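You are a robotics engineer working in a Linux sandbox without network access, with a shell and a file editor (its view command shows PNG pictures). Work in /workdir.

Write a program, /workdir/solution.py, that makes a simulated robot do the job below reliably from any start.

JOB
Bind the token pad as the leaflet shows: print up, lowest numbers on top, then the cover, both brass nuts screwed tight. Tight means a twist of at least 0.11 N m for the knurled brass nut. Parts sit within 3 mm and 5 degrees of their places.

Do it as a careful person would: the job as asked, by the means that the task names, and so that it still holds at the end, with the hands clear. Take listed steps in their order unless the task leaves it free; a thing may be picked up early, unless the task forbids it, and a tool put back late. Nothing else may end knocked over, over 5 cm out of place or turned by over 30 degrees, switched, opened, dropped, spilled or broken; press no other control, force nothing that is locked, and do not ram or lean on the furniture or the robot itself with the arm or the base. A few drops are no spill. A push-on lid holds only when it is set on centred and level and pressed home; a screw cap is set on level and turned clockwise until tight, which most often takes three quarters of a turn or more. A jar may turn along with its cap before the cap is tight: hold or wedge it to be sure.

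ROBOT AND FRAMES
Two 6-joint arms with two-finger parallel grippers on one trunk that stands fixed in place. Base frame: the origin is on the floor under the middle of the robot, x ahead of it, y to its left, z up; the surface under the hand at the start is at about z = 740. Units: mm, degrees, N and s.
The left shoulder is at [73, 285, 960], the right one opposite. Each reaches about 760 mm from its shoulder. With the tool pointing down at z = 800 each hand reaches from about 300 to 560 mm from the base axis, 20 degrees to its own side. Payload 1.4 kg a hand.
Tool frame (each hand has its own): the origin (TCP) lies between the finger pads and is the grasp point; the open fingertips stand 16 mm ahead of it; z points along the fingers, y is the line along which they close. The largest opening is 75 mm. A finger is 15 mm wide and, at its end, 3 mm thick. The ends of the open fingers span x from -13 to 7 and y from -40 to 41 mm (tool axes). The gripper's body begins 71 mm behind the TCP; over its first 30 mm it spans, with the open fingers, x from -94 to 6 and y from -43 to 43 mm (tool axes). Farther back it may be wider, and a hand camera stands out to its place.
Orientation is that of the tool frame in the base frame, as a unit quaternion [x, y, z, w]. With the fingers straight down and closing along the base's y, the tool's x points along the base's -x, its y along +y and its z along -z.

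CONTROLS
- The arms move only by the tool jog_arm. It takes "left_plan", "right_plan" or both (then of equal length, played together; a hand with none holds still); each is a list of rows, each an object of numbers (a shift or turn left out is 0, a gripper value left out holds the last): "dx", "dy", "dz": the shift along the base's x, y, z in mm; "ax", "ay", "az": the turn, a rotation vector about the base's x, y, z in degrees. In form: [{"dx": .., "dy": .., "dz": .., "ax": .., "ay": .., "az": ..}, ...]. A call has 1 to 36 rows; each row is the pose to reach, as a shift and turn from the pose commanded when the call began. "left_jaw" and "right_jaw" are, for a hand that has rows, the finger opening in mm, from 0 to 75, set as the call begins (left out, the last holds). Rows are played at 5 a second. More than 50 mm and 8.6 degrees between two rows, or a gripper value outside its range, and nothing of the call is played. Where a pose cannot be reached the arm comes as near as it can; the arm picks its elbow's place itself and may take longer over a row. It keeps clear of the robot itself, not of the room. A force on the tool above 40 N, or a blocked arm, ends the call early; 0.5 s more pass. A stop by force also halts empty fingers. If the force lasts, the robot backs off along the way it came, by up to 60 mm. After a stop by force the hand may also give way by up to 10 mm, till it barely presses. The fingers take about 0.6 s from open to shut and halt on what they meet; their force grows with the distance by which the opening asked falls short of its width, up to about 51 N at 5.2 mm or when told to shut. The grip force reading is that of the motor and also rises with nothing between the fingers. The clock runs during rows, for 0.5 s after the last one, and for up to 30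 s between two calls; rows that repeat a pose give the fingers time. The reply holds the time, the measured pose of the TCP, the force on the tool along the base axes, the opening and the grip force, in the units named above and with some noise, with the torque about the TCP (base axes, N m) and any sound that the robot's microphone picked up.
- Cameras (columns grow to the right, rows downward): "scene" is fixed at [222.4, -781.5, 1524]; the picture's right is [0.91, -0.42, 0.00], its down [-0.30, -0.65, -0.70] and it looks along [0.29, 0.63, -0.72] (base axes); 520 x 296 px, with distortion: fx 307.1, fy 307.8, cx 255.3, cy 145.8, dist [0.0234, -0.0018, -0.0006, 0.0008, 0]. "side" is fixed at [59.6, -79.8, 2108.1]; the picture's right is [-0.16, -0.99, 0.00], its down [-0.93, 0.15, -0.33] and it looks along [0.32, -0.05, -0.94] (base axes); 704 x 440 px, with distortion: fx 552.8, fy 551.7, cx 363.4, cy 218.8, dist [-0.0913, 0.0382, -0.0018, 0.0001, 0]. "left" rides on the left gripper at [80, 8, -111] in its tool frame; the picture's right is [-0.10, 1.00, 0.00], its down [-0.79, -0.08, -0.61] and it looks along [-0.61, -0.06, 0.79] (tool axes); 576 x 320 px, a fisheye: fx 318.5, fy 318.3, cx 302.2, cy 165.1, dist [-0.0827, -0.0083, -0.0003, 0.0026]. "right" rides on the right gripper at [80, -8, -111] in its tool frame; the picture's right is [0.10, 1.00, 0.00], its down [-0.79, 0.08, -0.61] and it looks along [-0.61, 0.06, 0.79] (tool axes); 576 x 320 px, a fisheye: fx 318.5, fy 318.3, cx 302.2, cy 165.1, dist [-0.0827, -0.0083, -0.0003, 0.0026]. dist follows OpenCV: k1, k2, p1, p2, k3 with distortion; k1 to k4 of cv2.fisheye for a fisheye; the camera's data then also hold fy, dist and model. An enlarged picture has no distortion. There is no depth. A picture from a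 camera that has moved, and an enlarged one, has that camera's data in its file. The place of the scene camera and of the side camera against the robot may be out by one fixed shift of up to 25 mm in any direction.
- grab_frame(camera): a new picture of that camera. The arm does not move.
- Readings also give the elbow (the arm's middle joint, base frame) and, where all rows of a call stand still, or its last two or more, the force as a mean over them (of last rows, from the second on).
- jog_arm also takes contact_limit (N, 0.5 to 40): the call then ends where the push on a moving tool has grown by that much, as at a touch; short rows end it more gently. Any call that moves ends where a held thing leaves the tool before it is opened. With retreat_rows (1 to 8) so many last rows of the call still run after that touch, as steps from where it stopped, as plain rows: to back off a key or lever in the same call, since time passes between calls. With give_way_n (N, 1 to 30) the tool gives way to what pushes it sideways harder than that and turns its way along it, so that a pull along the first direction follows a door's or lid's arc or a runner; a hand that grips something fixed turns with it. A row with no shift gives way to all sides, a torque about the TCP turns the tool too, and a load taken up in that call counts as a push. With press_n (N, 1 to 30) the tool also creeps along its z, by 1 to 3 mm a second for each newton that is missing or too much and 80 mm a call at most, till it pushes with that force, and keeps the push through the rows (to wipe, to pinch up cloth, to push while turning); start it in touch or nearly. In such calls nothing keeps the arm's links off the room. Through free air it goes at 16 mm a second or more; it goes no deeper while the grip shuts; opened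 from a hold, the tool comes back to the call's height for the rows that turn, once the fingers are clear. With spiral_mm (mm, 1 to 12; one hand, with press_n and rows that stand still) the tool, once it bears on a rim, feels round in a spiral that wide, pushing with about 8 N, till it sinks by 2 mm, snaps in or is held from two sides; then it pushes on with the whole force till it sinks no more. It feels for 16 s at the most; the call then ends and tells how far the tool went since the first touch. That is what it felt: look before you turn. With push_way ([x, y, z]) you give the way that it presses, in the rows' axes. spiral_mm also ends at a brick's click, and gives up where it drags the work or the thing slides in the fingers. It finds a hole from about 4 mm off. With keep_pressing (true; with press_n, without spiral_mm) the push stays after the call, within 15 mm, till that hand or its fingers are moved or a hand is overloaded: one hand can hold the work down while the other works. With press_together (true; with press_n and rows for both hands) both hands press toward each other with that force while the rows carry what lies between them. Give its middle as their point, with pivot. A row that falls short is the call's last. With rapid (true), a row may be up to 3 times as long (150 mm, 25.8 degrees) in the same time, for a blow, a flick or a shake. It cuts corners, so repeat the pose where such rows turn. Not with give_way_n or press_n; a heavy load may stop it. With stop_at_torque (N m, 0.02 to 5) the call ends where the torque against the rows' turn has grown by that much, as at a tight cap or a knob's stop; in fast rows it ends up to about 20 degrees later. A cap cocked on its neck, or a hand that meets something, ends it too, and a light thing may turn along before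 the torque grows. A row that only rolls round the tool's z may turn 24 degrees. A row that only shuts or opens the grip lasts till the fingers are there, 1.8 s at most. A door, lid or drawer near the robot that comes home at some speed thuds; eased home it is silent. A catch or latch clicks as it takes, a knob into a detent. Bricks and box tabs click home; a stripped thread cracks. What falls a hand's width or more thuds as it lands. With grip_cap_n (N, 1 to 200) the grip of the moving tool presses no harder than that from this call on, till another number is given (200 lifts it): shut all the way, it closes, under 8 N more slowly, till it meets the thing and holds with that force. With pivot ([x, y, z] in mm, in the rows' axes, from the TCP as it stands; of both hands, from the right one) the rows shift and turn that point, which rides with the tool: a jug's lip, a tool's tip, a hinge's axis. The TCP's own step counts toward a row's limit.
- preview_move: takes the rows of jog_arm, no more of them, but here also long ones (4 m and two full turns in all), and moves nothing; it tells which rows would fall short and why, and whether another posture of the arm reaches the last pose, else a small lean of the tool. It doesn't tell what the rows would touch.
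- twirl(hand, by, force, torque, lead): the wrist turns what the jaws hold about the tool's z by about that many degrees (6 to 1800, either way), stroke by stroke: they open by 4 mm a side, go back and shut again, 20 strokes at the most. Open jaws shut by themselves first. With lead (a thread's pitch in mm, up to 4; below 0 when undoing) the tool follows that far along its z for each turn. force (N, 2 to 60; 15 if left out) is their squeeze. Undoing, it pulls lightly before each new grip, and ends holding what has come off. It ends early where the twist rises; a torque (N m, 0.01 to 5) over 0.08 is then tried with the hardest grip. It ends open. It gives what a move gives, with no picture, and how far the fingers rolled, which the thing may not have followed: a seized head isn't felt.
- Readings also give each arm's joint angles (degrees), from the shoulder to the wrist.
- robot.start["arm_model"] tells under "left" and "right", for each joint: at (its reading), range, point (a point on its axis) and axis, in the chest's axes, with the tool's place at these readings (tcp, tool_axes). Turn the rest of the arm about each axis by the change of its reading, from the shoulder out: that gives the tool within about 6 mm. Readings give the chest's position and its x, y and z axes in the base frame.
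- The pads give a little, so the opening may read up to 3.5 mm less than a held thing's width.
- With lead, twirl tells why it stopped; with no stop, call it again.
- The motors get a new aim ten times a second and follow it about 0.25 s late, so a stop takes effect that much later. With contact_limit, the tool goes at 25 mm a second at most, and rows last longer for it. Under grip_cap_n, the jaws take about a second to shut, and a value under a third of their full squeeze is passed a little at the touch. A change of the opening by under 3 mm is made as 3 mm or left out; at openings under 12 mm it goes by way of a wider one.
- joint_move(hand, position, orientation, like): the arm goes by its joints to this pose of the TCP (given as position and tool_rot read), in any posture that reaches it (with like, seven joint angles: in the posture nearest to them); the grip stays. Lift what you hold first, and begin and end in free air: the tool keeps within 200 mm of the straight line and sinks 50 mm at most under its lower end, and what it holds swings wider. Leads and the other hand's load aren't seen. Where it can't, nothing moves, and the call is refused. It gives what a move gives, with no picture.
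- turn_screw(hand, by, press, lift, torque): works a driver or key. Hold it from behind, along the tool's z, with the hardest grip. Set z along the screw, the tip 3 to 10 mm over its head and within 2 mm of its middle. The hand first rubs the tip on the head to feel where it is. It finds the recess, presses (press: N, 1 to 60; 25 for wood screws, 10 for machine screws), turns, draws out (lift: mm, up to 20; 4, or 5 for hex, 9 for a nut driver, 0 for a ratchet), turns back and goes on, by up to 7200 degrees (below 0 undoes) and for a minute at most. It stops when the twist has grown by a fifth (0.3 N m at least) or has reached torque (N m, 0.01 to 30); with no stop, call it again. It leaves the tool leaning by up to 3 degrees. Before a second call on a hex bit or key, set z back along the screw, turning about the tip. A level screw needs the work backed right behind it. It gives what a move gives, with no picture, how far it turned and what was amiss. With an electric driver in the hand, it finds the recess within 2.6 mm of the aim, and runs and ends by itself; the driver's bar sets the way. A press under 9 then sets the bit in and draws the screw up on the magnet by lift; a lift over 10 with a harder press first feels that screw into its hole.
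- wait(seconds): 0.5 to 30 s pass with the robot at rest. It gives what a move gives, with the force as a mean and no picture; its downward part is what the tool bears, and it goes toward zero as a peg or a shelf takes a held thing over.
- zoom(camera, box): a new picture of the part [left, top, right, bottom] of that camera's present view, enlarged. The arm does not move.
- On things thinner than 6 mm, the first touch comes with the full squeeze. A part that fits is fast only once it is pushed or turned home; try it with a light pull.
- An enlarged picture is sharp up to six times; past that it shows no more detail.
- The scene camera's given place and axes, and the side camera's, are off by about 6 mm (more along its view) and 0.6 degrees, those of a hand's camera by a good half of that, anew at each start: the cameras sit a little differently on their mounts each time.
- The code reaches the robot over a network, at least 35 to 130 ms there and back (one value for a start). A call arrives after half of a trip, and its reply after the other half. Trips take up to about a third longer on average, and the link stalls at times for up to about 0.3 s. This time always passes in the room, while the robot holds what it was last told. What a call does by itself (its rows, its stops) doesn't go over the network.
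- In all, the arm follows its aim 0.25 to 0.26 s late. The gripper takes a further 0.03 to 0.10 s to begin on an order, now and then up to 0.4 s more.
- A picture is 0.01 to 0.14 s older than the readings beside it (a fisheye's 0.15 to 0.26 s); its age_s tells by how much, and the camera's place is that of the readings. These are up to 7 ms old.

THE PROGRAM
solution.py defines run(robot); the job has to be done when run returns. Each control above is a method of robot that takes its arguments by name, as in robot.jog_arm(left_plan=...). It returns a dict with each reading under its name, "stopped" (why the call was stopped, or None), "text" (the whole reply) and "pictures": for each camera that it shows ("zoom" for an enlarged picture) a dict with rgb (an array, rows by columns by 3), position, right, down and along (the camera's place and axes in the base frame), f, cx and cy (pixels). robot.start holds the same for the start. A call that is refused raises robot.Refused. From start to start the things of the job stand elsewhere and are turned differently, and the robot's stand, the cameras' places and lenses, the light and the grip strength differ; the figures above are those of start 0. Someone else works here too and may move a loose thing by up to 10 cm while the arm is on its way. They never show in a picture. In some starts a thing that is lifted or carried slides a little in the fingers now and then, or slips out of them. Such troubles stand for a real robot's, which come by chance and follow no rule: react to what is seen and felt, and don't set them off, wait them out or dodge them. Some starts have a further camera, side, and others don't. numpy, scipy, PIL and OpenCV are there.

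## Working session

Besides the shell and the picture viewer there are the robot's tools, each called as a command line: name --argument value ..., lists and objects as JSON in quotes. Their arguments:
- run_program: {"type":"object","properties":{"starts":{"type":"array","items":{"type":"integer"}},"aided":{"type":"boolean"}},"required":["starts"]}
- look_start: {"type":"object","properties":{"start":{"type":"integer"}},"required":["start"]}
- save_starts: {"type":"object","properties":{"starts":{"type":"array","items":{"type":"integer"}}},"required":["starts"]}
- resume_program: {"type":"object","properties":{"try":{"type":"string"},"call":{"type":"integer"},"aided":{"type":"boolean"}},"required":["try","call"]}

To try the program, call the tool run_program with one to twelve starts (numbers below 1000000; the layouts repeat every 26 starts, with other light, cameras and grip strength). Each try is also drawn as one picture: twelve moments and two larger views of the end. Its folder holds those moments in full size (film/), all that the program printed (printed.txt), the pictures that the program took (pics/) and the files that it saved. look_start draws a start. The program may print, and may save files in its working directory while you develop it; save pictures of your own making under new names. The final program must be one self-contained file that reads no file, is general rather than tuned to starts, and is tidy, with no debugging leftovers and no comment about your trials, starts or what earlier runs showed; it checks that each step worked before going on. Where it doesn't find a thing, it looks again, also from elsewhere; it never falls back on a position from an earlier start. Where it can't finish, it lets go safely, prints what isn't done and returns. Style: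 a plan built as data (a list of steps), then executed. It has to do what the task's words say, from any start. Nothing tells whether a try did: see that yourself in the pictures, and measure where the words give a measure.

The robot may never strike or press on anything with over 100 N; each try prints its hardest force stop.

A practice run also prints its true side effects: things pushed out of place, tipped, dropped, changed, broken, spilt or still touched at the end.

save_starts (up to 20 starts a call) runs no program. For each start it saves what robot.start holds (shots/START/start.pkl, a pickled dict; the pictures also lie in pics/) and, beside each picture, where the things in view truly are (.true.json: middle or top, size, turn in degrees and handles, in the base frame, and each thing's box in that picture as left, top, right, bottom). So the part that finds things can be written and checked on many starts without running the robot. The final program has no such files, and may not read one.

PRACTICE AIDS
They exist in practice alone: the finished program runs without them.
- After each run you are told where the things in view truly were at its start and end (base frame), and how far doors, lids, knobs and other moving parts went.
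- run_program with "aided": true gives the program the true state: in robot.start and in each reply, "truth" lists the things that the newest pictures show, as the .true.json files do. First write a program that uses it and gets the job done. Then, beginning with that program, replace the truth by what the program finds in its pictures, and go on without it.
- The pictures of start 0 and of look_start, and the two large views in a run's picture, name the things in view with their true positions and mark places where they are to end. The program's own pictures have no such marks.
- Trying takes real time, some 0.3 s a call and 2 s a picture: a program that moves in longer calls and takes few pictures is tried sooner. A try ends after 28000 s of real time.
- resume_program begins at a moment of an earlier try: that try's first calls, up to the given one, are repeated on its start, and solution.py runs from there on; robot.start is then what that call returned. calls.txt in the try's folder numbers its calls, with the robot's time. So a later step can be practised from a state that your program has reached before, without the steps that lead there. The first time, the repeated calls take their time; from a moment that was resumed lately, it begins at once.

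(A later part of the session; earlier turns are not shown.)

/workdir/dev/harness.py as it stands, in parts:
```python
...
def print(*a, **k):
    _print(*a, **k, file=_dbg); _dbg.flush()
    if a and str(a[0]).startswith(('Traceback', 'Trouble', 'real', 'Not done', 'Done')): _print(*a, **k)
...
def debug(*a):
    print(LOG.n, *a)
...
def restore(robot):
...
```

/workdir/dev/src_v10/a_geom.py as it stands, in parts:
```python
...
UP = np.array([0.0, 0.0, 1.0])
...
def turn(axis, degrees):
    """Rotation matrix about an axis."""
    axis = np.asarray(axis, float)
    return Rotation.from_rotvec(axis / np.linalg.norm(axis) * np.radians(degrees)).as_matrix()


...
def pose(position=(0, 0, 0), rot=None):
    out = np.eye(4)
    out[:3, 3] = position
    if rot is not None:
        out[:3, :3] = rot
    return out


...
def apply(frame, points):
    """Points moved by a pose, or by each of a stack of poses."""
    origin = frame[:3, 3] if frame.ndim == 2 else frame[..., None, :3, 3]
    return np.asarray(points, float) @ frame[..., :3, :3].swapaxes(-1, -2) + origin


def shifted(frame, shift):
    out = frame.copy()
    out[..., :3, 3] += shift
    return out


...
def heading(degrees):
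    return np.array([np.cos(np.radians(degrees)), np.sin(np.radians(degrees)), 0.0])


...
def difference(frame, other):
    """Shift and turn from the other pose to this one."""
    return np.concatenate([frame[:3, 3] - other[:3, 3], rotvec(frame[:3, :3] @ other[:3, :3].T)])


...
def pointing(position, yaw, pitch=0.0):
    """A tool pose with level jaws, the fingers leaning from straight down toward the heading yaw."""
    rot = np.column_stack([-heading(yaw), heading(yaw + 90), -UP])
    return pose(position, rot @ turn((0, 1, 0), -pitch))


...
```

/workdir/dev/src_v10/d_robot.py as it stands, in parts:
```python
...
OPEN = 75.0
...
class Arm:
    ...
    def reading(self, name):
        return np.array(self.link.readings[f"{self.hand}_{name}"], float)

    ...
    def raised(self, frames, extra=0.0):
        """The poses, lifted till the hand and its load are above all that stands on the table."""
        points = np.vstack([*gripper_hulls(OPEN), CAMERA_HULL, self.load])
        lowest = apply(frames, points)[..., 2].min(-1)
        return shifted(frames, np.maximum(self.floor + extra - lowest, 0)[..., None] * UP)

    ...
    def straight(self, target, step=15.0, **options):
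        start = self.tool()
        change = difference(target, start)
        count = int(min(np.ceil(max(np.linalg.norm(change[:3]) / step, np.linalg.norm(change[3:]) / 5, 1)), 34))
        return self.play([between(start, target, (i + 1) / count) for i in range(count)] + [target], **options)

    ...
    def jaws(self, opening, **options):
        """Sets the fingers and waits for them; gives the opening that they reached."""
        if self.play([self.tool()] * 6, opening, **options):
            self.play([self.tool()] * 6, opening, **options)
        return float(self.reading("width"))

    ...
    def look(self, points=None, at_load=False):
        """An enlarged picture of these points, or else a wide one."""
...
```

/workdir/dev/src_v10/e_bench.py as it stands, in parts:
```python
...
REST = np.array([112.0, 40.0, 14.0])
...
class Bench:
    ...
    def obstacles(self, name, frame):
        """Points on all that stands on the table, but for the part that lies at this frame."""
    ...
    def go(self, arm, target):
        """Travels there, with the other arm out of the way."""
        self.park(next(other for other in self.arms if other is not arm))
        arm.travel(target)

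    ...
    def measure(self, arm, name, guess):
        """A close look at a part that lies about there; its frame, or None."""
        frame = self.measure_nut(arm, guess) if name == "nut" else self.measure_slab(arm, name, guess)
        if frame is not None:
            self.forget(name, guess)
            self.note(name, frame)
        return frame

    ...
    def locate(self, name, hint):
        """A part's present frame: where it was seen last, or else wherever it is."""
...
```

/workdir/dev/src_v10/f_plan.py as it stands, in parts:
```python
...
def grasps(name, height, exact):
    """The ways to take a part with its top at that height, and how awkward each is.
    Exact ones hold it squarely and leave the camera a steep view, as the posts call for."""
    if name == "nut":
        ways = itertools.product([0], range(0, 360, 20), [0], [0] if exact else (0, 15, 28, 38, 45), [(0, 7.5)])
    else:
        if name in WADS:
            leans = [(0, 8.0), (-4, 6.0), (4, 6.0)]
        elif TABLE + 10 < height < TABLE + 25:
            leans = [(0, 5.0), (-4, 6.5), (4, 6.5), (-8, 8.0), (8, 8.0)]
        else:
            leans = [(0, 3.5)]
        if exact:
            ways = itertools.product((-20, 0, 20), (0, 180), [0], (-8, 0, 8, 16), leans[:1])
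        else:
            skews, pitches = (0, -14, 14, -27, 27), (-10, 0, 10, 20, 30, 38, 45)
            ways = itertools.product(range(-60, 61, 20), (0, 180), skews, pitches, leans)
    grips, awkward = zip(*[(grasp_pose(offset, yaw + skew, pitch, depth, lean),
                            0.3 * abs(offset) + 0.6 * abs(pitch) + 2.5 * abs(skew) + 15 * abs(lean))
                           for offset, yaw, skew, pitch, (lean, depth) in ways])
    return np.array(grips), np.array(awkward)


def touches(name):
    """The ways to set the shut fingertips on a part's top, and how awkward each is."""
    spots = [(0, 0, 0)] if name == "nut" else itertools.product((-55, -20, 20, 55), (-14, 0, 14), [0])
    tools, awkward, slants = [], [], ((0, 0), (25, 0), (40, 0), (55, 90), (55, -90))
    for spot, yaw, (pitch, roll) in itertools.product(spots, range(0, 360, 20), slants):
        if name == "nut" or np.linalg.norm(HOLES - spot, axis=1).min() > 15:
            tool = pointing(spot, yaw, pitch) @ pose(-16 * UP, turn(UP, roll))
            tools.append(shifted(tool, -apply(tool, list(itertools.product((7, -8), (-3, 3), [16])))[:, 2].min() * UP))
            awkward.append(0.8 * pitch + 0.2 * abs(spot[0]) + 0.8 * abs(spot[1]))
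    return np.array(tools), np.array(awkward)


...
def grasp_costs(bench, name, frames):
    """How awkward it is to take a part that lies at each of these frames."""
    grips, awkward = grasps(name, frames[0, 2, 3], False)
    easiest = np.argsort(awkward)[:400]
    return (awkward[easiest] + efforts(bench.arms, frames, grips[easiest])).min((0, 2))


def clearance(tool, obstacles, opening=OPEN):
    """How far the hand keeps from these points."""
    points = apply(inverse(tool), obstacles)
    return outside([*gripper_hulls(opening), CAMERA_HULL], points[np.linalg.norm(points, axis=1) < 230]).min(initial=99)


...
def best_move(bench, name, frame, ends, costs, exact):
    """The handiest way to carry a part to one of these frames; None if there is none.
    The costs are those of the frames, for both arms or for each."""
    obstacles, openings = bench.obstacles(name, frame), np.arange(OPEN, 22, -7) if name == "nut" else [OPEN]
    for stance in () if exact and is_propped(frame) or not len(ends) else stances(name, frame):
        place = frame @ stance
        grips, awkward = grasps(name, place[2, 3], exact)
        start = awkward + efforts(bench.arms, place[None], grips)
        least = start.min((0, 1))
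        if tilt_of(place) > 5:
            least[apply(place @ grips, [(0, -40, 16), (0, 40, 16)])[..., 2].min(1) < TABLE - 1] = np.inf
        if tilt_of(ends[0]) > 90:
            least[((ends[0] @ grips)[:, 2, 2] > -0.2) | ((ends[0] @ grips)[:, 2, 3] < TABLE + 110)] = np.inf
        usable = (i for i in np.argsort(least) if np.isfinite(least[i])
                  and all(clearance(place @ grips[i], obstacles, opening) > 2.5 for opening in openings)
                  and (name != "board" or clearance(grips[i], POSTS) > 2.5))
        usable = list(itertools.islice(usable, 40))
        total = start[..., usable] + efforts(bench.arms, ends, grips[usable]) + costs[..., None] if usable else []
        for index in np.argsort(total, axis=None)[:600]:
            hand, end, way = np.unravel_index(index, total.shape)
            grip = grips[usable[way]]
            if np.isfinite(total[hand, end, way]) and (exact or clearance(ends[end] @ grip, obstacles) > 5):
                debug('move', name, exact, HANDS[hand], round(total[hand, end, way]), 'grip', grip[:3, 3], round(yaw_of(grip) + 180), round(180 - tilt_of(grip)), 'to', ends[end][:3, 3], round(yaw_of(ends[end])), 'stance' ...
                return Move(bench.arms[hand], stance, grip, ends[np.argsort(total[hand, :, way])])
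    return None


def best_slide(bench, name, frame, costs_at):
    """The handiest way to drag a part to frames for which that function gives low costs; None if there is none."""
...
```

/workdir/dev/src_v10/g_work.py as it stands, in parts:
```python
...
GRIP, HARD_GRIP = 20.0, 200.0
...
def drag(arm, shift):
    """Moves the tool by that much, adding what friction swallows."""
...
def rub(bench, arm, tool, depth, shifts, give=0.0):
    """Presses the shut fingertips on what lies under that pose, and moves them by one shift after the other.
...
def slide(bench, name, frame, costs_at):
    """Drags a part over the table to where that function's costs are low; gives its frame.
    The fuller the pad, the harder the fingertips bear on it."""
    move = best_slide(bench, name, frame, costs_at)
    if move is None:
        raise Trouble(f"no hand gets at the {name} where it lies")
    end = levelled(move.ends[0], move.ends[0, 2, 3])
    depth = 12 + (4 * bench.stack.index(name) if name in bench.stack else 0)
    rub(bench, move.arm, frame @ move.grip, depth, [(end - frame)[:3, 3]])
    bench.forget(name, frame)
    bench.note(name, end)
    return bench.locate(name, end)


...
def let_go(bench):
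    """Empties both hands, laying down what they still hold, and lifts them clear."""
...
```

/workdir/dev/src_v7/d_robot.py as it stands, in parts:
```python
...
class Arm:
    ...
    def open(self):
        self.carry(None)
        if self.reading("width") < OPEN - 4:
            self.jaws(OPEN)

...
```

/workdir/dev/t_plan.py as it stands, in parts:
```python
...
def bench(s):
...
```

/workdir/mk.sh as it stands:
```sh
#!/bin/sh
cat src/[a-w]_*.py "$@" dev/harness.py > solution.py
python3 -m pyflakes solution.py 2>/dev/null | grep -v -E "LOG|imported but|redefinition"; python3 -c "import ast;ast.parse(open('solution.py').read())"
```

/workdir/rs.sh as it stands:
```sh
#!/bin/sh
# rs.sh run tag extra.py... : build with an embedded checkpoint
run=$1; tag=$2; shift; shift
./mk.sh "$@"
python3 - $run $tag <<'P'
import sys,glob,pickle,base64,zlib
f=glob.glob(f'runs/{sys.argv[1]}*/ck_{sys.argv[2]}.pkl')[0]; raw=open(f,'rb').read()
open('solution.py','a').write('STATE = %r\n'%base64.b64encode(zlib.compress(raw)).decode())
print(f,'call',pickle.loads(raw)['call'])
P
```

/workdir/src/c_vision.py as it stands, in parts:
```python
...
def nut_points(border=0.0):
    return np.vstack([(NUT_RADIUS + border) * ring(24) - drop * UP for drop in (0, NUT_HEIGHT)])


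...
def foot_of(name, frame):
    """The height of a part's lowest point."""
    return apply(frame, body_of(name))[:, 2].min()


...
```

View /workdir/dev/t.png

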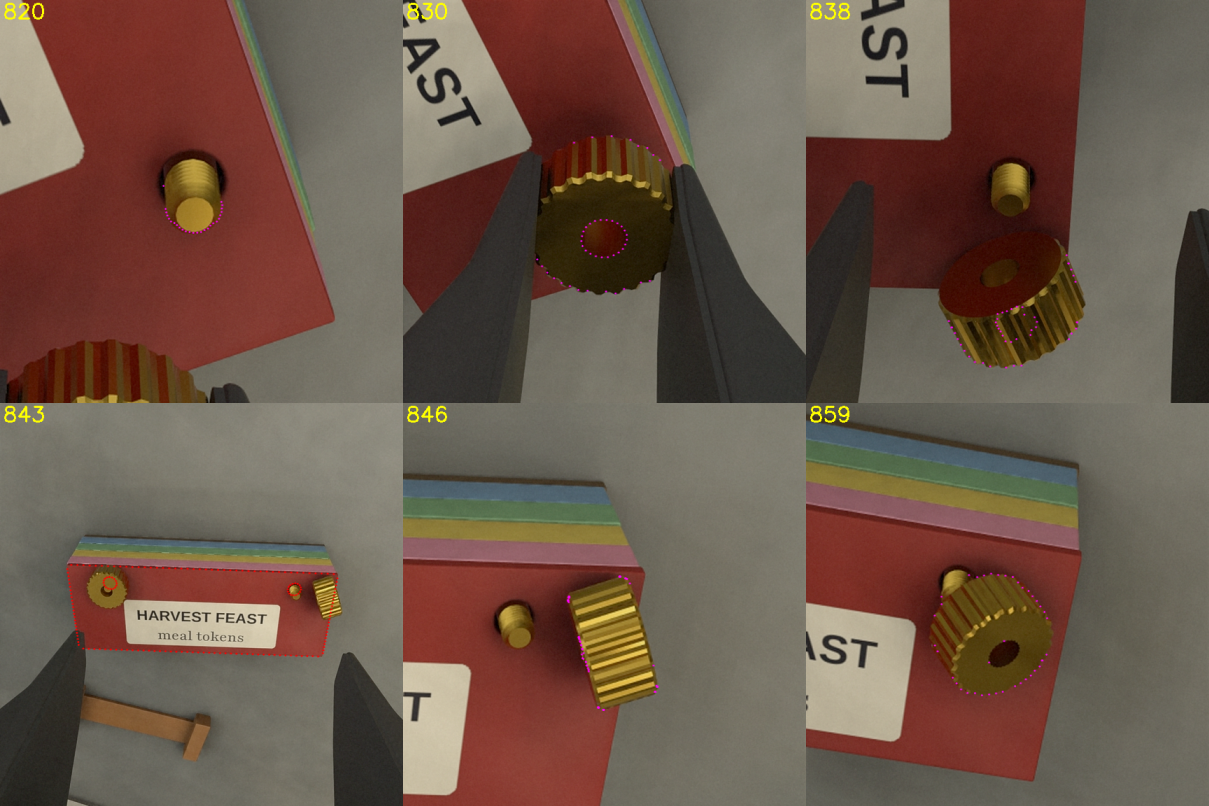

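```bash
cd /workdir/dev && cat t_far.py | head -40; cat common.py | head -30; grep -n "def gripper_hulls" -A14 ../src/*.py; grep -n "^NUT\|^POST\|^TABLE\|^THICK\|^HOLES\|^LENGTH" ../src/*.py
```

```text
from t_plan import *
b=bench(0); arm=b.arms[1]
for k in (*WADS,'cover'): b.slabs.pop(k,None)
print(arm.kinematics.base, arm.radius(np.array([665,-584,750.])), arm.radius(np.array([663,-483,750.])))
for r in range(640,760,10):
    p=arm.kinematics.base*[1,1,0]+r*heading(-25)+751*UP; F=pose(p)
    ms=[(round(float(arm.margin(F@grasp_pose(0,-25,pi,7.5))),1), round(apply(F@grasp_pose(0,-25,pi,7.5),np.vstack(gripper_hulls(75)))[:,2].min()-740,1)) for pi in (38,45,48,52)]
    LINES.clear(); m=best_slide(b,'nut',F,lambda e: grasp_costs(b,'nut',e))
    print(r, [(a,float(c)) for a,c in ms], grasp_costs(b,'nut',F[None]), LINES[-1][3:9] if LINES else None)
rs=[]
for s in range(26):
    b=bench(s); rs+=[round(min(a.radius(n[:3,3]) for a in b.arms)) for n in b.nuts]
print(sorted(rs))
import pickle, json, glob, os, sys
def lib(*names):
    g={}
    for n in names: exec(compile(open(f'/workdir/src/{n}.py').read(),f'src/{n}.py','exec'),g)
    return g
def shot(s):
    d=pickle.load(open(f'/workdir/shots/{s}/start.pkl','rb'))
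    T={}
    for f in glob.glob(f'/workdir/shots/{s}/pics/*.true.json'):
        for t in json.load(open(f))['things']: T[(t['name'],tuple(t['centre']))]=t
    return d,list(T.values())
def load(run):
    import cv2
    d=glob.glob(f'/workdir/runs/{run}*')[0]
    L=pickle.load(open(d+'/log.pkl','rb'))
    files=sorted([f for f in glob.glob(d+'/pics/*.png') if not os.path.basename(f).startswith('000_')], key=lambda f:int(os.path.basename(f).split('_')[0]))
    ps=[p for n,k,r in L[1:] for c,p in r.get('pictures',{}).items()]
    if len(ps)!=len(files): print('picture count differs',len(ps),len(files))
    for p,f in zip(ps[::-1],files[::-1]): p['file']=f
    for c,p in L[0][2]['pictures'].items(): p['file']=d+f'/pics/000_{c}.png'
    return L
def pic(L,n,cam=None):
    import cv2
    ps=L[n][2]['pictures']; p=dict(ps[cam] if cam else list(ps.values())[0])
    p['rgb']=cv2.imread(p['file'])[:,:,::-1].copy()
    return p
../src/c_vision.py:44:def gripper_hulls(width):
../src/c_vision.py-45-    """Corner points, in the tool frame, of both fingers and of the gripper's body."""
../src/c_vision.py-46-    hulls = []
../src/c_vision.py-47-    for side in (-1, 1):
../src/c_vision.py-48-        inner = side * width / 2
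../src/c_vision.py-49-        hulls.append([(x, inner + side * y, z) for x, y, z in (
../src/c_vision.py-50-            (8, 0, 17), (-10, 0, 17), (8, 5, 17), (-10, 5, 17), (8, 14, -20), (-45, 0, -20),
../src/c_vision.py-51-            (8, 0, -71), (-96, 0, -62), (8, 34, -62), (-96, 34, -62))])
../src/c_vision.py-52-    hulls.append([(x, y, z) for x in (-96, 8) for y in (-60, 60) for z in (-64, -100)])
../src/c_vision.py-53-    return [np.array(hull, float) for hull in hulls]
../src/c_vision.py-54-
../src/c_vision.py-55-
../src/c_vision.py-56-def silhouette(view, points):
../src/c_vision.py-57-    """The mask of a convex body with these corner points."""
../src/c_vision.py-58-    mask = np.zeros(view.rgb.shape[:2], np.uint8)
../src/c_vision.py:5:TABLE = 740.0
../src/c_vision.py:6:LENGTH, WIDTH = 150.0, 54.0
../src/c_vision.py:7:HOLES = np.array([[-52.0, 17.0, 0.0], [52.0, 17.0, 0.0]])
../src/c_vision.py:9:NUT_RADIUS, NUT_HEIGHT, NUT_BORE = 11.0, 11.0, 3.2
../src/c_vision.py:10:NUT_PROFILE = ((10.2, 0), (10.85, 0.7), (10.85, 10.3), (10.2, 11))
../src/c_vision.py:11:POST_PROFILE = ((1.9, 0), (3.15, 2), (3.15, 7))
../src/c_vision.py:13:THICKNESS = {"board": 3.7, "blue": 10.0, "green": 10.0, "yellow": 10.0, "pink": 10.0, "cover": 3.0}
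../src/f_plan.py:10:POSTS = np.vstack([HOLES + rise * UP for rise in np.arange(5, POST_TOP, 5)])
```

```bash
cd /workdir && python3 - <<'P'
import glob,re,numpy as np
rows=[]
for f in sorted(glob.glob('runs/0[4-7]*/dbg.txt')):
    L=open(f).read().splitlines()
    for i,l in enumerate(L):
        if 'RESULT nut' in l:
            v=[float(x) for x in re.findall(r'-?\d+\.\d*',l)]
            nxt=L[i+1:i+6]
            bad=any('Trouble' in x for x in nxt)
            st=[x for x in nxt if ' stroke ' in x][:1]; rg=[x for x in nxt if 'regrip' in x][:1]
            rows.append((f.split('/')[1],v,bad,st,rg))
print(len(rows))
A=np.array([r[1][:3] for r in rows]); print(np.percentile(A[:,2],[0,5,10,25,50,75,100]).round(2), np.percentile(np.hypot(A[:,0],A[:,1]),[25,50,75,90,100]).round(2))
for r in sorted(rows,key=lambda r:r[1][2])[:12]: print(r[0],r[1],r[2],r[4][0][:60] if r[4] else '')
print()
for r in rows:
    if r[2]: print(r[0],r[1],r[3])
P
```

```text
100
[1.13 1.8  1.87 2.24 2.69 3.16 4.68] [0.43 0.67 0.87 1.15 2.33]
070_start92 [-0.2, 0.69, 1.13, 0.0, 0.1, 3.2] False 558 regrip [-0.2   1.11  0.  ] [ 0.24 -0.06 -0.76] 19.2
073_start104 [-0.36, 0.65, 1.5, 0.3, -0.5, 3.1] True 
047_start48 [2.25, 0.59, 1.52, -0.4, -0.8, 3.2] False 451 regrip [-0.6   1.58  0.  ] [ 0.49  1.26 -1.07] 19.2
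070_start81 [-0.47, -0.1, 1.57, 3.3, -4.0, 5.1] False 725 regrip [1.3  1.13 0.  ] [-0.12  0.38  0.06] 19.2
047_start51 [-0.23, 0.32, 1.61, 0.6, 0.5, 4.3] False 742 regrip [1.5  1.76 0.  ] [-0.13  0.02 -0.24] 20.7
047_start40 [1.01, -0.16, 1.81, 0.2, 1.5, 3.4] False 460 regrip [-0.38  0.91  0.  ] [ 1.41  0.8  -0.21] 20.1
047_start49 [-0.12, -0.22, 1.81, -0.9, 1.0, 3.0] False 753 regrip [-0.81 -0.19  0.  ] [1.03 0.93 0.21] 20.5
070_start90 [-0.1, 1.0, 1.81, 0.0, -0.1, 2.8] False 472 regrip [ 2.28 -0.12  0.  ] [ 0.75 -0.68 -0.33] 20.7
070_start83 [-1.21, -0.97, 1.82, 0.9, 0.6, 2.0] False 438 regrip [-0.82  1.45  0.  ] [1.13 0.46 0.19] 19.6
040_start36 [-0.02, 0.43, 1.86, -0.5, 0.2, 2.6] False 445 regrip [0.1  1.13 0.  ] [ 0.12  0.48 -0.79] 19.3
040_start42 [0.16, -0.07, 1.87, 3.3, 1.0, 4.4] False 737 regrip [0.01 1.1  0.  ] [-0.49  0.7  -0.8 ] 20.7
055_start53 [-0.65, 1.32, 1.97, 2.1, -0.1, 2.8] False 963 regrip [1.49 1.07 0.  ] [ 0.59 -0.28  1.19] 20.3

073_start104 [-0.36, 0.65, 1.5, 0.3, -0.5, 3.1] ['833 stroke 156 0.43 [ 436.24 -131.41  803.37] 810.6 19.4 [1.8 1.1 7. ] [-0.04 -0.02  0.03]']
```

```bash
cd /workdir && cp -r src dev/src_v11 && python3 - <<'P'
from dev.sub import sub
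sub('src/f_plan.py',
("""        ways = itertools.product([0], range(0, 360, 20), [0], [0] if exact else (0, 15, 28, 38, 45), [(0, 7.5)])
""","""        pitches = [0] if exact else (0, 15, 28, 38, 45, 49, 53)
        ways = itertools.product([0], range(0, 360, 20), [0], pitches, [(0, 7.5)])
"""),
("""    obstacles, openings = bench.obstacles(name, frame), np.arange(OPEN, 22, -7) if name == "nut" else [OPEN]
""","""    obstacles, openings = bench.obstacles(name, frame), np.arange(OPEN, 22, -7) if name == "nut" else [OPEN]
    beside = obstacles[obstacles[:, 2] > foot_of(name, frame) + 2.5] if name == "nut" else obstacles
"""),
("clearance(place @ grips[i], obstacles, opening)","clearance(place @ grips[i], beside, opening)"))
P
grep -n "def foot_of" -A4 src/*.py; cd dev; sed -i 's/(38,45,48,52)/(45,49,53,57,60)/' t_far.py; python3 t_far.py
```

```text
src/c_vision.py:39:def foot_of(name, frame):
src/c_vision.py-40-    """The height of a part's lowest point."""
src/c_vision.py-41-    return apply(frame, body_of(name))[:, 2].min()
src/c_vision.py-42-
src/c_vision.py-43-
[  60. -300.  960.] 668.3419783314527 630.1571232637143
640 [(17.4, 2.1), (21.2, 2.1), (24.3, 2.1), (26.9, 2.1), (28.6, 2.1)] [29.] (78, 'grip', array([-13.,   0.,  12.]), 55, 'by', array([-4., 25.,  0.]))
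650 [(14.5, 2.1), (18.7, 2.1), (22.1, 2.1), (24.8, 2.1), (26.6, 2.1)] [32.] (78, 'grip', array([-12.,   4.,  12.]), 55, 'by', array([-23.,   9.,   0.]))
660 [(11.0, 2.1), (15.9, 2.1), (19.6, 2.1), (22.6, 2.1), (24.5, 2.1)] [33.] (81, 'grip', array([-12.,   4.,  12.]), 55, 'by', array([-23.,  -9.,   0.]))
670 [(6.8, 2.1), (12.7, 2.1), (16.9, 2.1), (20.2, 2.1), (22.2, 2.1)] [40.] (81, 'grip', array([-12.,   4.,  12.]), 55, 'by', array([-23.,   9.,   0.]))
680 [(0.2, 2.1), (8.9, 2.1), (13.9, 2.1), (17.6, 2.1), (19.8, 2.1)] [48.] (83, 'grip', array([-12.,   4.,  12.]), 55, 'by', array([-23.,   9.,   0.]))
690 [(-12.8, 2.1), (3.9, 2.1), (10.4, 2.1), (14.7, 2.1), (17.2, 2.1)] [56.] (88, 'grip', array([-12.,   4.,  12.]), 55, 'by', array([-42.,  15.,   0.]))
700 [(-20.8, 2.1), (-9.1, 2.1), (5.9, 2.1), (11.3, 2.1), (14.2, 2.1)] [68.] (93, 'grip', array([-12.,   4.,  12.]), 55, 'by', array([-42.,  15.,   0.]))
710 [(-28.9, 2.1), (-17.0, 2.1), (-1.7, 2.1), (7.2, 2.1), (10.8, 2.1)] [inf] (105, 'grip', array([-12.,   4.,  12.]), 55, 'by', array([-42.,  15.,   0.]))
720 [(-37.1, 2.1), (-25.1, 2.1), (-14.1, 2.1), (1.0, 2.1), (6.4, 2.1)] [inf] (123, 'grip', array([-10.,   8.,  12.]), 55, 'by', array([-70.,   0.,   0.]))
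730 [(-45.5, 2.1), (-33.2, 2.1), (-22.1, 2.1), (-12.1, 2.1), (-0.5, 2.1)] [inf] (136, 'grip', array([-10.,   8.,  12.]), 55, 'by', array([-100.,    0.,    0.]))
740 [(-53.9, 2.1), (-41.5, 2.1), (-30.2, 2.1), (-20.1, 2.1), (-13.3, 2.1)] [inf] (151, 'grip', array([-10.,   8.,  12.]), 55, 'by', array([-100.,    0.,    0.]))
750 [(-62.5, 2.1), (-49.9, 2.1), (-38.4, 2.1), (-28.1, 2.1), (-21.2, 2.1)] [inf] None
[250, 255, 310, 312, 324, 332, 335, 352, 374, 388, 402, 406, 406, 407, 408, 419, 424, 425, 432, 436, 442, 445, 447, 448, 454, 464, 468, 471, 474, 476, 492, 497, 502, 515, 522, 529, 535, 536, 537, 541, 554, 561, 593, 599, 601, 604, 607, 610, 615, 630, 642, 669]
```

```bash
cd /workdir && sed -i 's/(0, 15, 28, 38, 45, 49, 53)/(0, 15, 28, 38, 45, 49, 52)/' src/f_plan.py && sed -n 436,470p runs/072_start104/calls.txt | cut -c1-150; cat dev/x31.py dev/x29.py | cut -c1-200; cat runs/072_start104/printed.txt
```

```text
436 732.1 s wait
437 732.2 s zoom
438 736.3 s jog_arm
439 737.4 s wait
440 738.5 s wait
441 738.6 s zoom
442 740.3 s jog_arm
443 741.4 s wait
444 741.5 s zoom
445 743.5 s jog_arm
446 744.6 s jog_arm
447 749.6 s jog_arm
448 750.8 s wait
449 750.9 s zoom
450 751.1 s zoom
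451 755.0 s jog_arm
452 756.1 s wait
453 756.2 s zoom
454 756.7 s zoom
455 756.8 s zoom
456 763.3 s jog_arm
457 768.5 s jog_arm
458 773.0 s jog_arm
459 775.6 s jog_arm
460 780.3 s jog_arm
461 782.3 s jog_arm
462 784.5 s jog_arm
463 786.5 s jog_arm
464 792.4 s jog_arm
465 793.5 s wait
466 793.6 s zoom
467 794.1 s zoom
468 794.3 s zoom
469 801.0 s jog_arm
470 806.2 s jog_arm

def run(robot):
    b = restore(robot)
    bring_pad_near(b)

def run(robot):
    b = restore(robot)
    b.slabs['cover'] = b.pad(3)
    b.locate('cover', b.pad(3))
    del b.slabs['pink']; b.stack.append('cover')
    for step in PLAN[7:9]:
        carry_out(b, step, 2)
        r = robot.grab_frame(camera='scene')
        debug('TRUTH', [(t['name'][:6], np.round(t['centre'], 1).tolist(), t['tilt']) for t in r['truth'] if 'nut' in t['name'] or 'red' in t['name']])
Trouble: the nut isn't where it was
Trouble: the nut doesn't come to lie handily
Trouble: the nut doesn't come to lie handily
Trouble: the nut doesn't come to lie handily
Trouble: the nut doesn't come to lie handily
Trouble: the nut doesn't come to lie handily
Trouble: the nut doesn't come to lie handily
Trouble: the nut doesn't come to lie handily
Not done: screw the first nut tight; screw the second nut tight
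```

```bash
cd /workdir && cat > dev/x32.py <<'P'

def truth_nuts(robot):
    r = robot.grab_frame(camera='right')
    debug('TRUTH', [(t['name'][:6], np.round(t['centre'], 1).tolist(), t['tilt']) for t in r['truth'] if 'nut' in t['name']])
def run(robot):
    b = restore(robot)
    let_go(b)
    b.nuts = []
    frame = b.locate('nut', pose((665, -584, 751)))
    truth_nuts(robot)
    move = best_slide(b, 'nut', frame, lambda ends: grasp_costs(b, 'nut', ends))
    arm, tool = move.arm, frame @ move.grip
    b.go(arm, arm.raised(tool))
    f2 = b.measure(arm, 'nut', frame); debug('from raised', None if f2 is None else f2[:3, 3])
    arm.straight(shifted(tool, 20 * UP), 5)
    f2 = b.measure(arm, 'nut', frame); debug('from near', None if f2 is None else f2[:3, 3])
    arm.jaws(0, grip_cap_n=GRIP)
    arm.straight(shifted(tool, 6 * UP), 5)
    debug('above', difference(arm.tool(), tool), arm.reading('wrist_force'))
    arm.look(apply(frame, nut_points(22)))
    arm.straight(shifted(tool, -12 * UP), 2)
    debug('rub', difference(arm.tool(), tool), arm.reading('wrist_force'))
    arm.look(apply(frame, nut_points(22)))
    truth_nuts(robot)
    drag(arm, (move.ends[0] - frame)[:3, 3])
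    arm.look(apply(frame, nut_points(30)))
    truth_nuts(robot)
P
./rs.sh 073_start104 cover6 dev/x32.py
```

```text
runs/073_start104/ck_cover6.pkl call 515
```

resume_program --try "072_start104" --call 455 --aided true

```text
start 104: the program ran to its end; ended at 791 s after 23 calls; force stops 0; side effects: none; picture: runs/074_start104/film.png
truly, at the start (base frame, mm): back board middle [491.0, -178.0, 767.0], turned -77.0 degrees; blue token wad middle [608.0, 23.0, 745.0], turned -124.0 degrees; green token wad middle [320.0, -291.0, 745.0], turned 174.0 degrees; yellow token wad middle [329.0, -62.0, 745.0], turned 60.0 degrees; pink token wad middle [480.0, -463.0, 745.0], turned -11.0 degrees; red pad cover middle [601.0, -179.0, 755.0], turned -84.0 degrees; knurled brass nut middle [648.0, 178.0, 745.0], turned -53.0 degrees; knurled brass nut middle [663.0, -483.0, 745.0], turned 33.0 degrees
truly, at the end (base frame, mm): back board middle [463.0, -171.0, 767.0], turned 120.0 degrees; blue token wad middle [464.0, -171.0, 749.0], turned 120.0 degrees; green token wad middle [464.0, -170.0, 759.0], turned 120.0 degrees; yellow token wad middle [464.0, -171.0, 769.0], turned 120.0 degrees; pink token wad middle [463.0, -170.0, 779.0], turned 120.0 degrees; red pad cover middle [464.0, -171.0, 785.0], turned 120.0 degrees; knurled brass nut middle [648.0, 178.0, 745.0], turned -53.0 degrees; knurled brass nut middle [705.0, -555.0, 745.0], turned 16.0 degrees; cover rest middle [601.0, -179.0, 747.0], turned -85.0 degrees
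real 24 calls 23
```

```bash
cd /workdir && cut -c1-200 runs/074_start104/dbg.txt; cd dev; python3 v2.py 074_start104 3 0.7 1.3
```

```text
3 stance 0.82 0
3 round [ 708.61 -557.49  750.4 ] tilt 0.0 score 0.82 found 1.0 err 0.074
4 stance 0.95 0
4 round [ 705.57 -556.57  752.43] tilt 0.0 score 0.95 found 1.0 err 0.053
5 TRUTH [('knurle', [648.0, 178.0, 745.0], 0), ('knurle', [707.0, -555.0, 745.0], 0)]
5 slide nut right 97 grip [-12.32   4.48  11.63] 55 by [-42.29  15.39   0.  ] [200. 200.]
8 stance 0.94 0
8 round [ 705.96 -557.38  751.58] tilt 0.0 score 0.94 found 1.0 err 0.042
8 from raised [ 706.34 -557.25  751.  ]
11 stance 0.95 0
11 round [ 706.09 -556.79  751.41] tilt 0.0 score 0.95 found 1.0 err 0.036
11 from near [ 706.52 -556.63  751.  ]
13 above [-0.04 -0.3   6.08  0.25  0.23  0.07] [-2.6 -0.5  1.1]
16 rub [ 4.87 -1.93 -1.51 -0.58 -1.26  0.03] [-3.  1.  2.]
19 TRUTH [('knurle', [648.0, 178.0, 745.0], 0), ('knurle', [707.0, -556.0, 745.0], 0)]
20 drag [-42.29  15.39   0.  ] [-49.41  15.86 -10.66] [ 2.2 -0.8 -1.4]
23 TRUTH [('knurle', [648.0, 178.0, 745.0], 0), ('knurle', [705.0, -555.0, 745.0], 0)]
real 24 calls 23
picture count differs 10 11
```

View /workdir/dev/t.png

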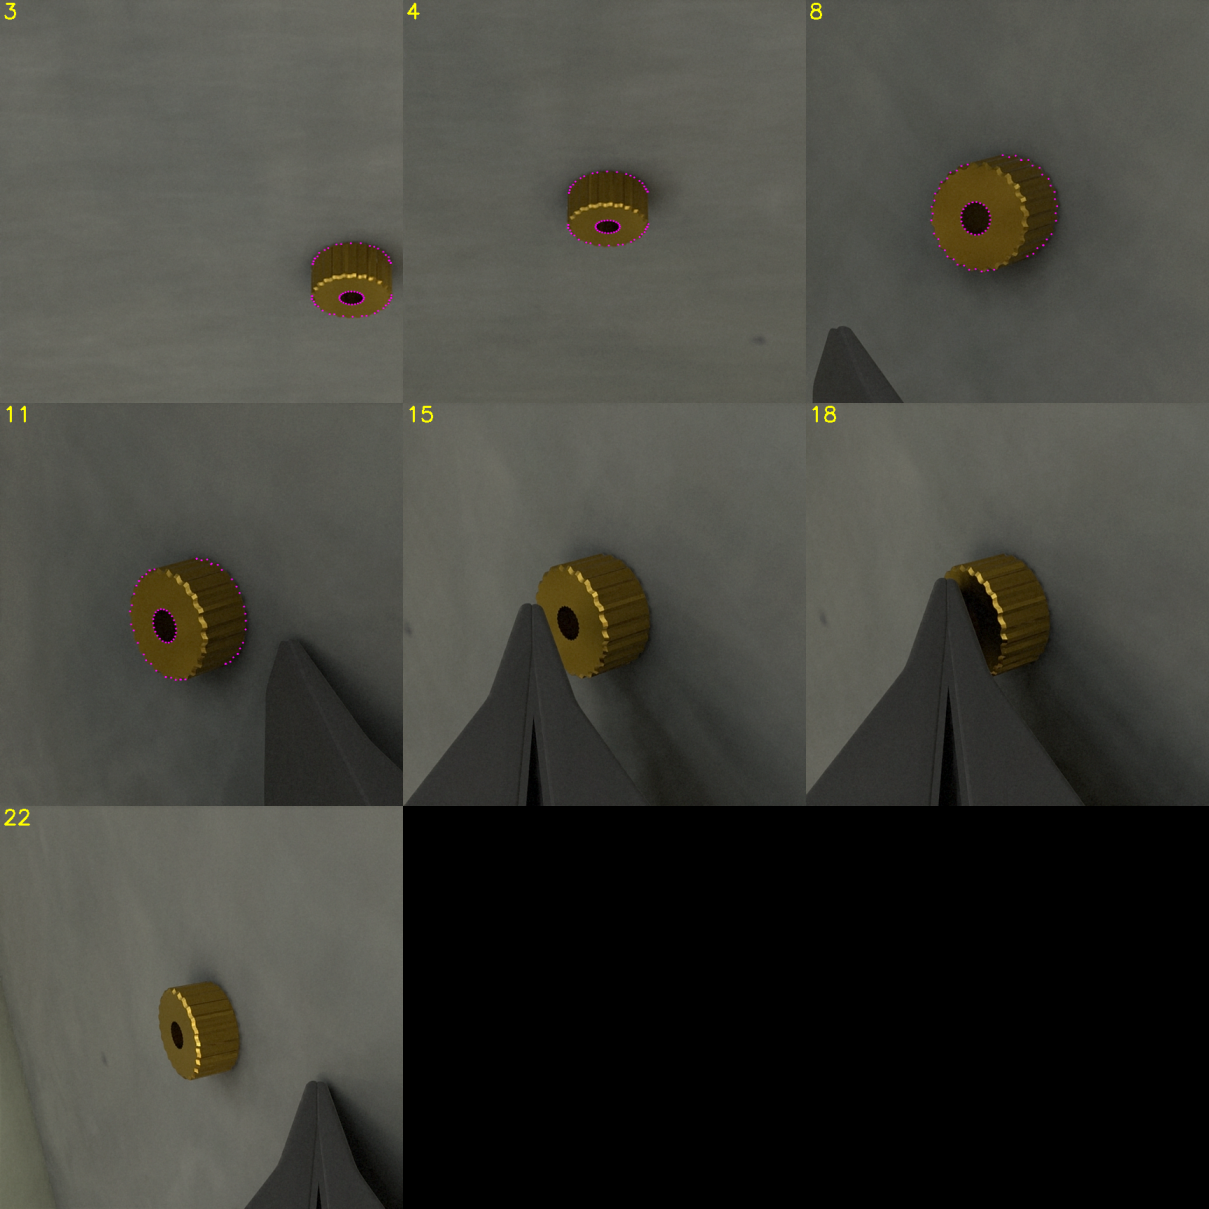

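```bash
cd /workdir && grep -H -A3 " slide " runs/0[2-7]*/dbg.txt | grep -v "^--" | cut -c1-190 | grep -E "slide|drag|fit" | head -40; sed -i 's/(40, 0), (55, 90), (55, -90))/(40, 0), (55, 65), (55, -65))/' src/f_plan.py; ./rs.sh 073_start104 cover6 dev/x32.py
```

```text
runs/039_start0/dbg.txt:89 slide blue left 73 grip [ 21.79 -10.13  16.76] 40 by [-23.49  -8.55   0.  ] [51.26 44.92]
runs/039_start0/dbg.txt-100 fit left blue True [1.   0.04 0.95 0.89 1.   1.  ] [605.65  16.3  750.29] -124.98 tilt 0.28 [0.89 0.53]
runs/039_start0/dbg.txt:104 slide pink right 12 grip [20.  0. 16.] 0 by [-12.5   21.65   0.  ] [97.66 74.33]
runs/039_start0/dbg.txt-115 fit right pink True [1. 1. 1. 1. 1. 1.] [ 478.84 -449.86  749.6 ] -8.37 tilt 0.06 [0.96 0.56]
runs/039_start0/dbg.txt:118 slide nut right 78 grip [-10.04   8.42  11.63] 55 by [-23.49  -8.55   0.  ] [108.42  86.45]
runs/039_start0/dbg.txt:134 slide board right 32 grip [ 20. -14.  16.] 0 by [-42.29 -15.39   0.  ] [44.23 40.58]
runs/039_start0/dbg.txt-145 fit right board True [0.33 1.   0.86 1.   0.   0.  ] [ 475.71 -189.72  744.16] -82.72 tilt 0.1 [0.92 1.  ]
runs/039_start0/dbg.txt:148 slide cover right 66 grip [21.17 -6.66 17.46] 25 by [-45.   0.   0.] [45.98 30.72]
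runs/039_start0/dbg.txt-159 fit right cover True [0.58 1.   0.91 1.   1.   1.  ] [ 575.89 -182.11  751.27] -83.95 tilt 17.51 [0.93 1.  ]
runs/039_start17/dbg.txt:88 slide blue left 38 grip [ 20. -14.  16.] 0 by [-45.   0.   0.] [63.91 40.09]
runs/039_start17/dbg.txt-99 fit left blue True [1.   0.38 1.   0.93 1.   1.  ] [529.8  244.8  750.01] -117.08 tilt 0.09 [0.96 0.64]
runs/039_start17/dbg.txt:103 slide pink right 12 grip [-20.   0.  16.] 0 by [-23.49   8.55   0.  ] [150.53 138.  ]
runs/039_start17/dbg.txt-114 fit right pink True [1. 1. 1. 1. 1. 1.] [ 509.66 -433.44  750.17] 48.24 tilt 0.27 [0.98 0.56]
runs/039_start17/dbg.txt:117 slide nut right 7 grip [ 0.  0. 16.] 0 by [-12.5  -21.65   0.  ] [23.24 41.  ]
runs/039_start17/dbg.txt:132 slide board right 138 grip [20.  0. 16.] 0 by [-100.    0.    0.] [29.92 18.51]
runs/039_start17/dbg.txt-143 fit right board True [1.   1.   0.84 1.   0.   0.  ] [414.41 -95.63 742.96] -119.16 tilt 0.46 [0.94 1.  ]
runs/039_start17/dbg.txt:146 slide cover right 103 grip [-21.79 -10.13  16.76] 40 by [-93.97 -34.2    0.  ] [134.9   35.38]
runs/039_start17/dbg.txt-157 fit right cover True [0.   0.17 0.86 0.82 0.19 0.06] [ 614.3  -174.27  786.58] 114.04 tilt 4.95 [0.94 0.02]
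runs/039_start20/dbg.txt:89 slide blue left 77 grip [-21.79 -10.13  16.76] 40 by [-93.97  34.2    0.  ] [31.12 71.71]
runs/039_start20/dbg.txt-100 fit left blue True [1. 1. 1. 1. 1. 1.] [562.01 154.77 749.99] -63.26 tilt 0.21 [0.98 0.69]
runs/039_start20/dbg.txt:104 slide pink right 34 grip [-55.   0.  16.] 0 by [-23.49  -8.55   0.  ] [60.73 51.4 ]
runs/039_start20/dbg.txt-115 fit right pink True [1. 1. 1. 1. 1. 1.] [ 582.28 -372.08  750.47] 14.14 tilt 0.25 [0.96 0.58]
runs/039_start20/dbg.txt:118 slide nut right 35 grip [-6.35  2.31 17.46] 25 by [-45.   0.   0.] [62.09 73.08]
runs/039_start20/dbg.txt:133 slide board right 27 grip [-20.   0.  16.] 0 by [-53.62 -45.     0.  ] [ 47.89 100.67]
runs/039_start20/dbg.txt-144 fit right board True [0.96 0.46 0.95 1.   0.   0.  ] [ 429.23 -138.08  742.99] 144.85 tilt 0.31 [0.94 1.  ]
runs/039_start20/dbg.txt:148 slide cover right 97 grip [ 21.79 -10.13  16.76] 40 by [-93.97  34.2    0.  ] [67.61 28.68]
runs/039_start20/dbg.txt-160 fit right cover False [0.12 0.42 0.98 0.07 0.   0.  ] [594.99 -53.32 754.82] 92.22 tilt 2.86 [0.42 0.  ]
runs/039_start7/dbg.txt:87 slide blue left 144 grip [-26.55 -11.35  11.63] 55 by [-93.97  34.2    0.  ] [80.3  30.34]
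runs/039_start7/dbg.txt-100 fit left blue True [1.   0.25 0.89 1.   1.   1.  ] [602.5  345.31 750.41] -56.8 tilt 0.21 [0.96 0.61]
runs/039_start7/dbg.txt:103 slide yellow left 28 grip [20.  0. 16.] 0 by [-25.   0.   0.] [52.   71.13]
runs/039_start7/dbg.txt-114 fit left yellow True [1.   0.79 1.   0.95 1.   1.  ] [518.39 168.27 750.65] -141.37 tilt 0.32 [0.98 0.61]
runs/039_start7/dbg.txt:119 slide nut right 41 grip [-6.76  0.   17.46] 25 by [-70.   0.   0.] [76.23 57.69]
runs/039_start7/dbg.txt:133 slide board right 56 grip [-20.   0.  16.] 0 by [-70.   0.   0.] [46.83 36.57]
runs/039_start7/dbg.txt-144 fit right board True [0.33 0.96 0.91 1.   0.   0.  ] [ 471.79 -224.93  743.25] -58.51 tilt 0.08 [0.92 1.  ]
runs/039_start7/dbg.txt:147 slide cover right 95 grip [56.17 -6.66 17.46] 25 by [ -4.34 -24.62   0.  ] [30.85 25.3 ]
runs/039_start7/dbg.txt-159 fit right cover True [1. 1. 1. 1. 1. 1.] [580.76 -54.63 758.65] -96.84 tilt 0.18 [0.96 1.  ]
runs/040_start35/dbg.txt:631 slide cover right 28 grip [-20.   0.  16.] 0 by [-65.78  23.94   0.  ] [ 95.1  155.39]
runs/040_start35/dbg.txt-643 fit left cover False [0.   1.   0.14 1.   0.12 0.  ] [368.16  28.51 785.37] 20.82 tilt 1.06 [0.85 1.  ]
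runs/040_start42/dbg.txt:651 slide cover right 18 grip [-20.   0.  16.] 0 by [-45.   0.   0.] [160.81 176.69]
runs/040_start42/dbg.txt-662 fit right cover True [1.   0.5  0.84 1.   0.   0.5 ] [ 453.25 -320.24  787.3 ] 10.82 tilt 0.05 [0.48 1.  ]
runs/073_start104/ck_cover6.pkl call 515
```

resume_program --try "072_start104" --call 455 --aided true

```text
start 104: the program ran to its end; ended at 792 s after 25 calls; force stops 0; side effects: none; picture: runs/075_start104/film.png
truly, at the start (base frame, mm): back board middle [491.0, -178.0, 767.0], turned -77.0 degrees; blue token wad middle [608.0, 23.0, 745.0], turned -124.0 degrees; green token wad middle [320.0, -291.0, 745.0], turned 174.0 degrees; yellow token wad middle [329.0, -62.0, 745.0], turned 60.0 degrees; pink token wad middle [480.0, -463.0, 745.0], turned -11.0 degrees; red pad cover middle [601.0, -179.0, 755.0], turned -84.0 degrees; knurled brass nut middle [648.0, 178.0, 745.0], turned -53.0 degrees; knurled brass nut middle [663.0, -483.0, 745.0], turned 33.0 degrees
truly, at the end (base frame, mm): back board middle [463.0, -171.0, 767.0], turned 120.0 degrees; blue token wad middle [464.0, -171.0, 749.0], turned 120.0 degrees; green token wad middle [464.0, -170.0, 759.0], turned 120.0 degrees; yellow token wad middle [464.0, -171.0, 769.0], turned 120.0 degrees; pink token wad middle [463.0, -170.0, 779.0], turned 120.0 degrees; red pad cover middle [464.0, -171.0, 785.0], turned 120.0 degrees; knurled brass nut middle [648.0, 178.0, 745.0], turned -53.0 degrees; knurled brass nut middle [705.0, -555.0, 745.0], turned 15.0 degrees; cover rest middle [601.0, -179.0, 747.0], turned -85.0 degrees; leaflet middle [816.0, -121.0, 873.0], turned -94.0 degrees
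real 23 calls 25
```

```bash
cd /workdir && grep -v -E "stance|round" runs/075_start104/dbg.txt | cut -c1-200; cd dev; python3 v2.py 075_start104 3 0.7 1.3 12-30
```

```text
5 TRUTH [('knurle', [648.0, 178.0, 745.0], 0), ('knurle', [707.0, -555.0, 745.0], 0)]
5 slide nut right 101 grip [-10.04   8.42  13.83] 55 by [-42.29  15.39   0.  ] [200. 200.]
8 from raised [ 706.98 -557.6   751.  ]
12 from near [ 707.86 -556.38  751.  ]
14 above [-0.03 -0.3   6.53  0.18  0.4   0.22] [-3.1  1.3  0.8]
17 rub [ 4.85 -2.24 -1.24 -0.51 -1.63 -0.17] [ 3.9 -0.4  0.3]
20 TRUTH [('knurle', [648.0, 178.0, 745.0], 0), ('knurle', [708.0, -556.0, 745.0], 0)]
21 drag [-42.29  15.39   0.  ] [-48.64  18.26 -10.  ] [ 8.7 -2.7 -5. ]
25 TRUTH [('knurle', [648.0, 178.0, 745.0], 0), ('knurle', [705.0, -555.0, 745.0], 0)]
real 23 calls 25
picture count differs 10 11
```

View /workdir/dev/t.png

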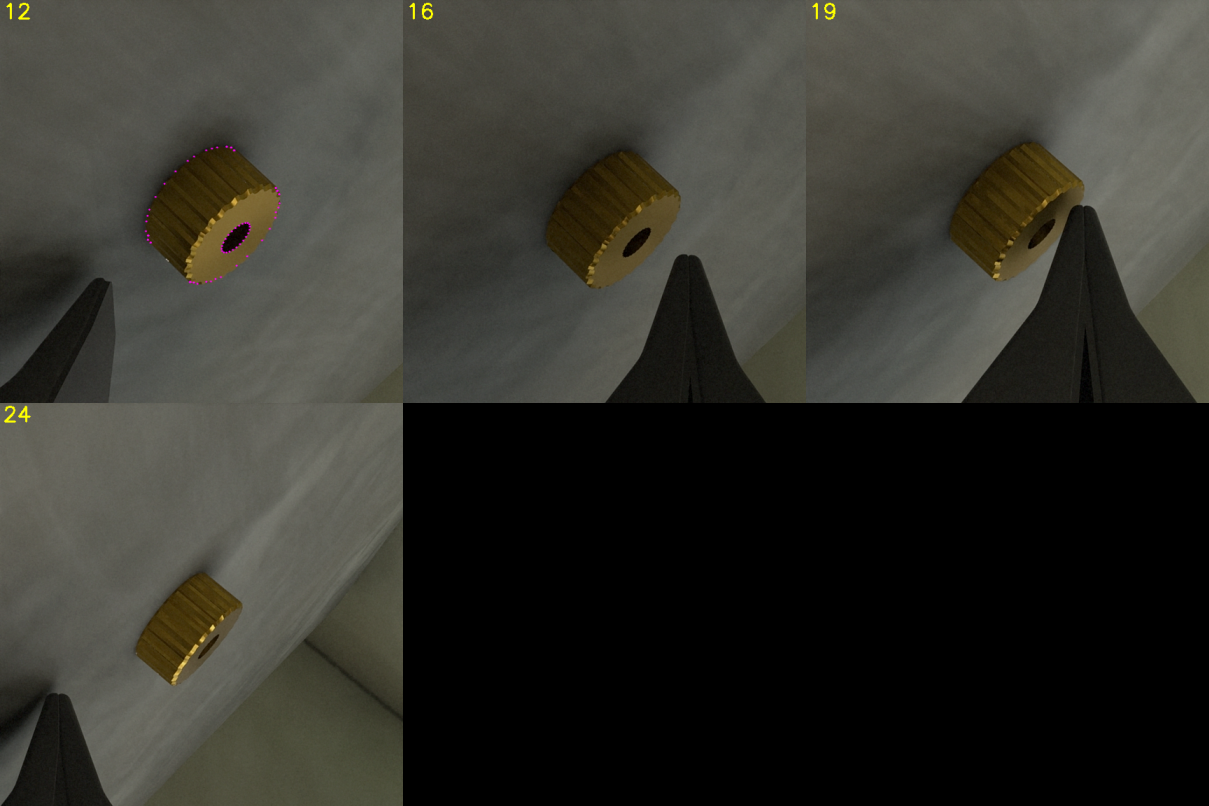

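```bash
cd /workdir && python3 - <<'P'
from dev.sub import sub
sub('src/f_plan.py',
("(55, 65), (55, -65))","(55, 90), (55, -90))"),
('''    """The ways to set the shut fingertips on a part's top, and how awkward each is."""
''','''    """The ways to set the shut fingertips on a part's top, and how awkward each is.
    A finger's back slips on brass, so it hooks over a nut's far rim."""
'''),
("""            tool = pointing(spot, yaw, pitch) @ pose(-16 * UP, turn(UP, roll))
""","""            beyond = 14 if roll and name == "nut" else 0
            tool = pointing(spot + beyond * heading(yaw), yaw, pitch) @ pose(-16 * UP, turn(UP, roll))
"""))
sub('src/g_work.py',
("""    rub(bench, move.arm, frame @ move.grip, depth, [(end - frame)[:3, 3]])
""","""    rub(bench, move.arm, frame @ move.grip, depth, [(end - frame)[:3, 3].clip([-np.inf, -np.inf, -REST[2]])])
"""))
P
./rs.sh 073_start104 cover6 dev/x32.py
```

```text
runs/073_start104/ck_cover6.pkl call 515
```

resume_program --try "072_start104" --call 455 --aided true

```text
start 104: the program ran to its end; ended at 793 s after 25 calls; force stops 0; side effects: vr pad nut1 is still touched; picture: runs/076_start104/film.png
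truly, at the start (base frame, mm): back board middle [491.0, -178.0, 767.0], turned -77.0 degrees; blue token wad middle [608.0, 23.0, 745.0], turned -124.0 degrees; green token wad middle [320.0, -291.0, 745.0], turned 174.0 degrees; yellow token wad middle [329.0, -62.0, 745.0], turned 60.0 degrees; pink token wad middle [480.0, -463.0, 745.0], turned -11.0 degrees; red pad cover middle [601.0, -179.0, 755.0], turned -84.0 degrees; knurled brass nut middle [648.0, 178.0, 745.0], turned -53.0 degrees; knurled brass nut middle [663.0, -483.0, 745.0], turned 33.0 degrees
truly, at the end (base frame, mm): back board middle [463.0, -171.0, 767.0], turned 120.0 degrees; blue token wad middle [464.0, -171.0, 749.0], turned 120.0 degrees; green token wad middle [464.0, -170.0, 759.0], turned 120.0 degrees; yellow token wad middle [464.0, -171.0, 769.0], turned 120.0 degrees; pink token wad middle [463.0, -170.0, 779.0], turned 120.0 degrees; red pad cover middle [464.0, -171.0, 785.0], turned 120.0 degrees; knurled brass nut middle [648.0, 178.0, 745.0], turned -53.0 degrees; knurled brass nut middle [670.0, -544.0, 745.0], turned 14.0 degrees; cover rest middle [601.0, -179.0, 747.0], turned -85.0 degrees
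real 25 calls 25
```

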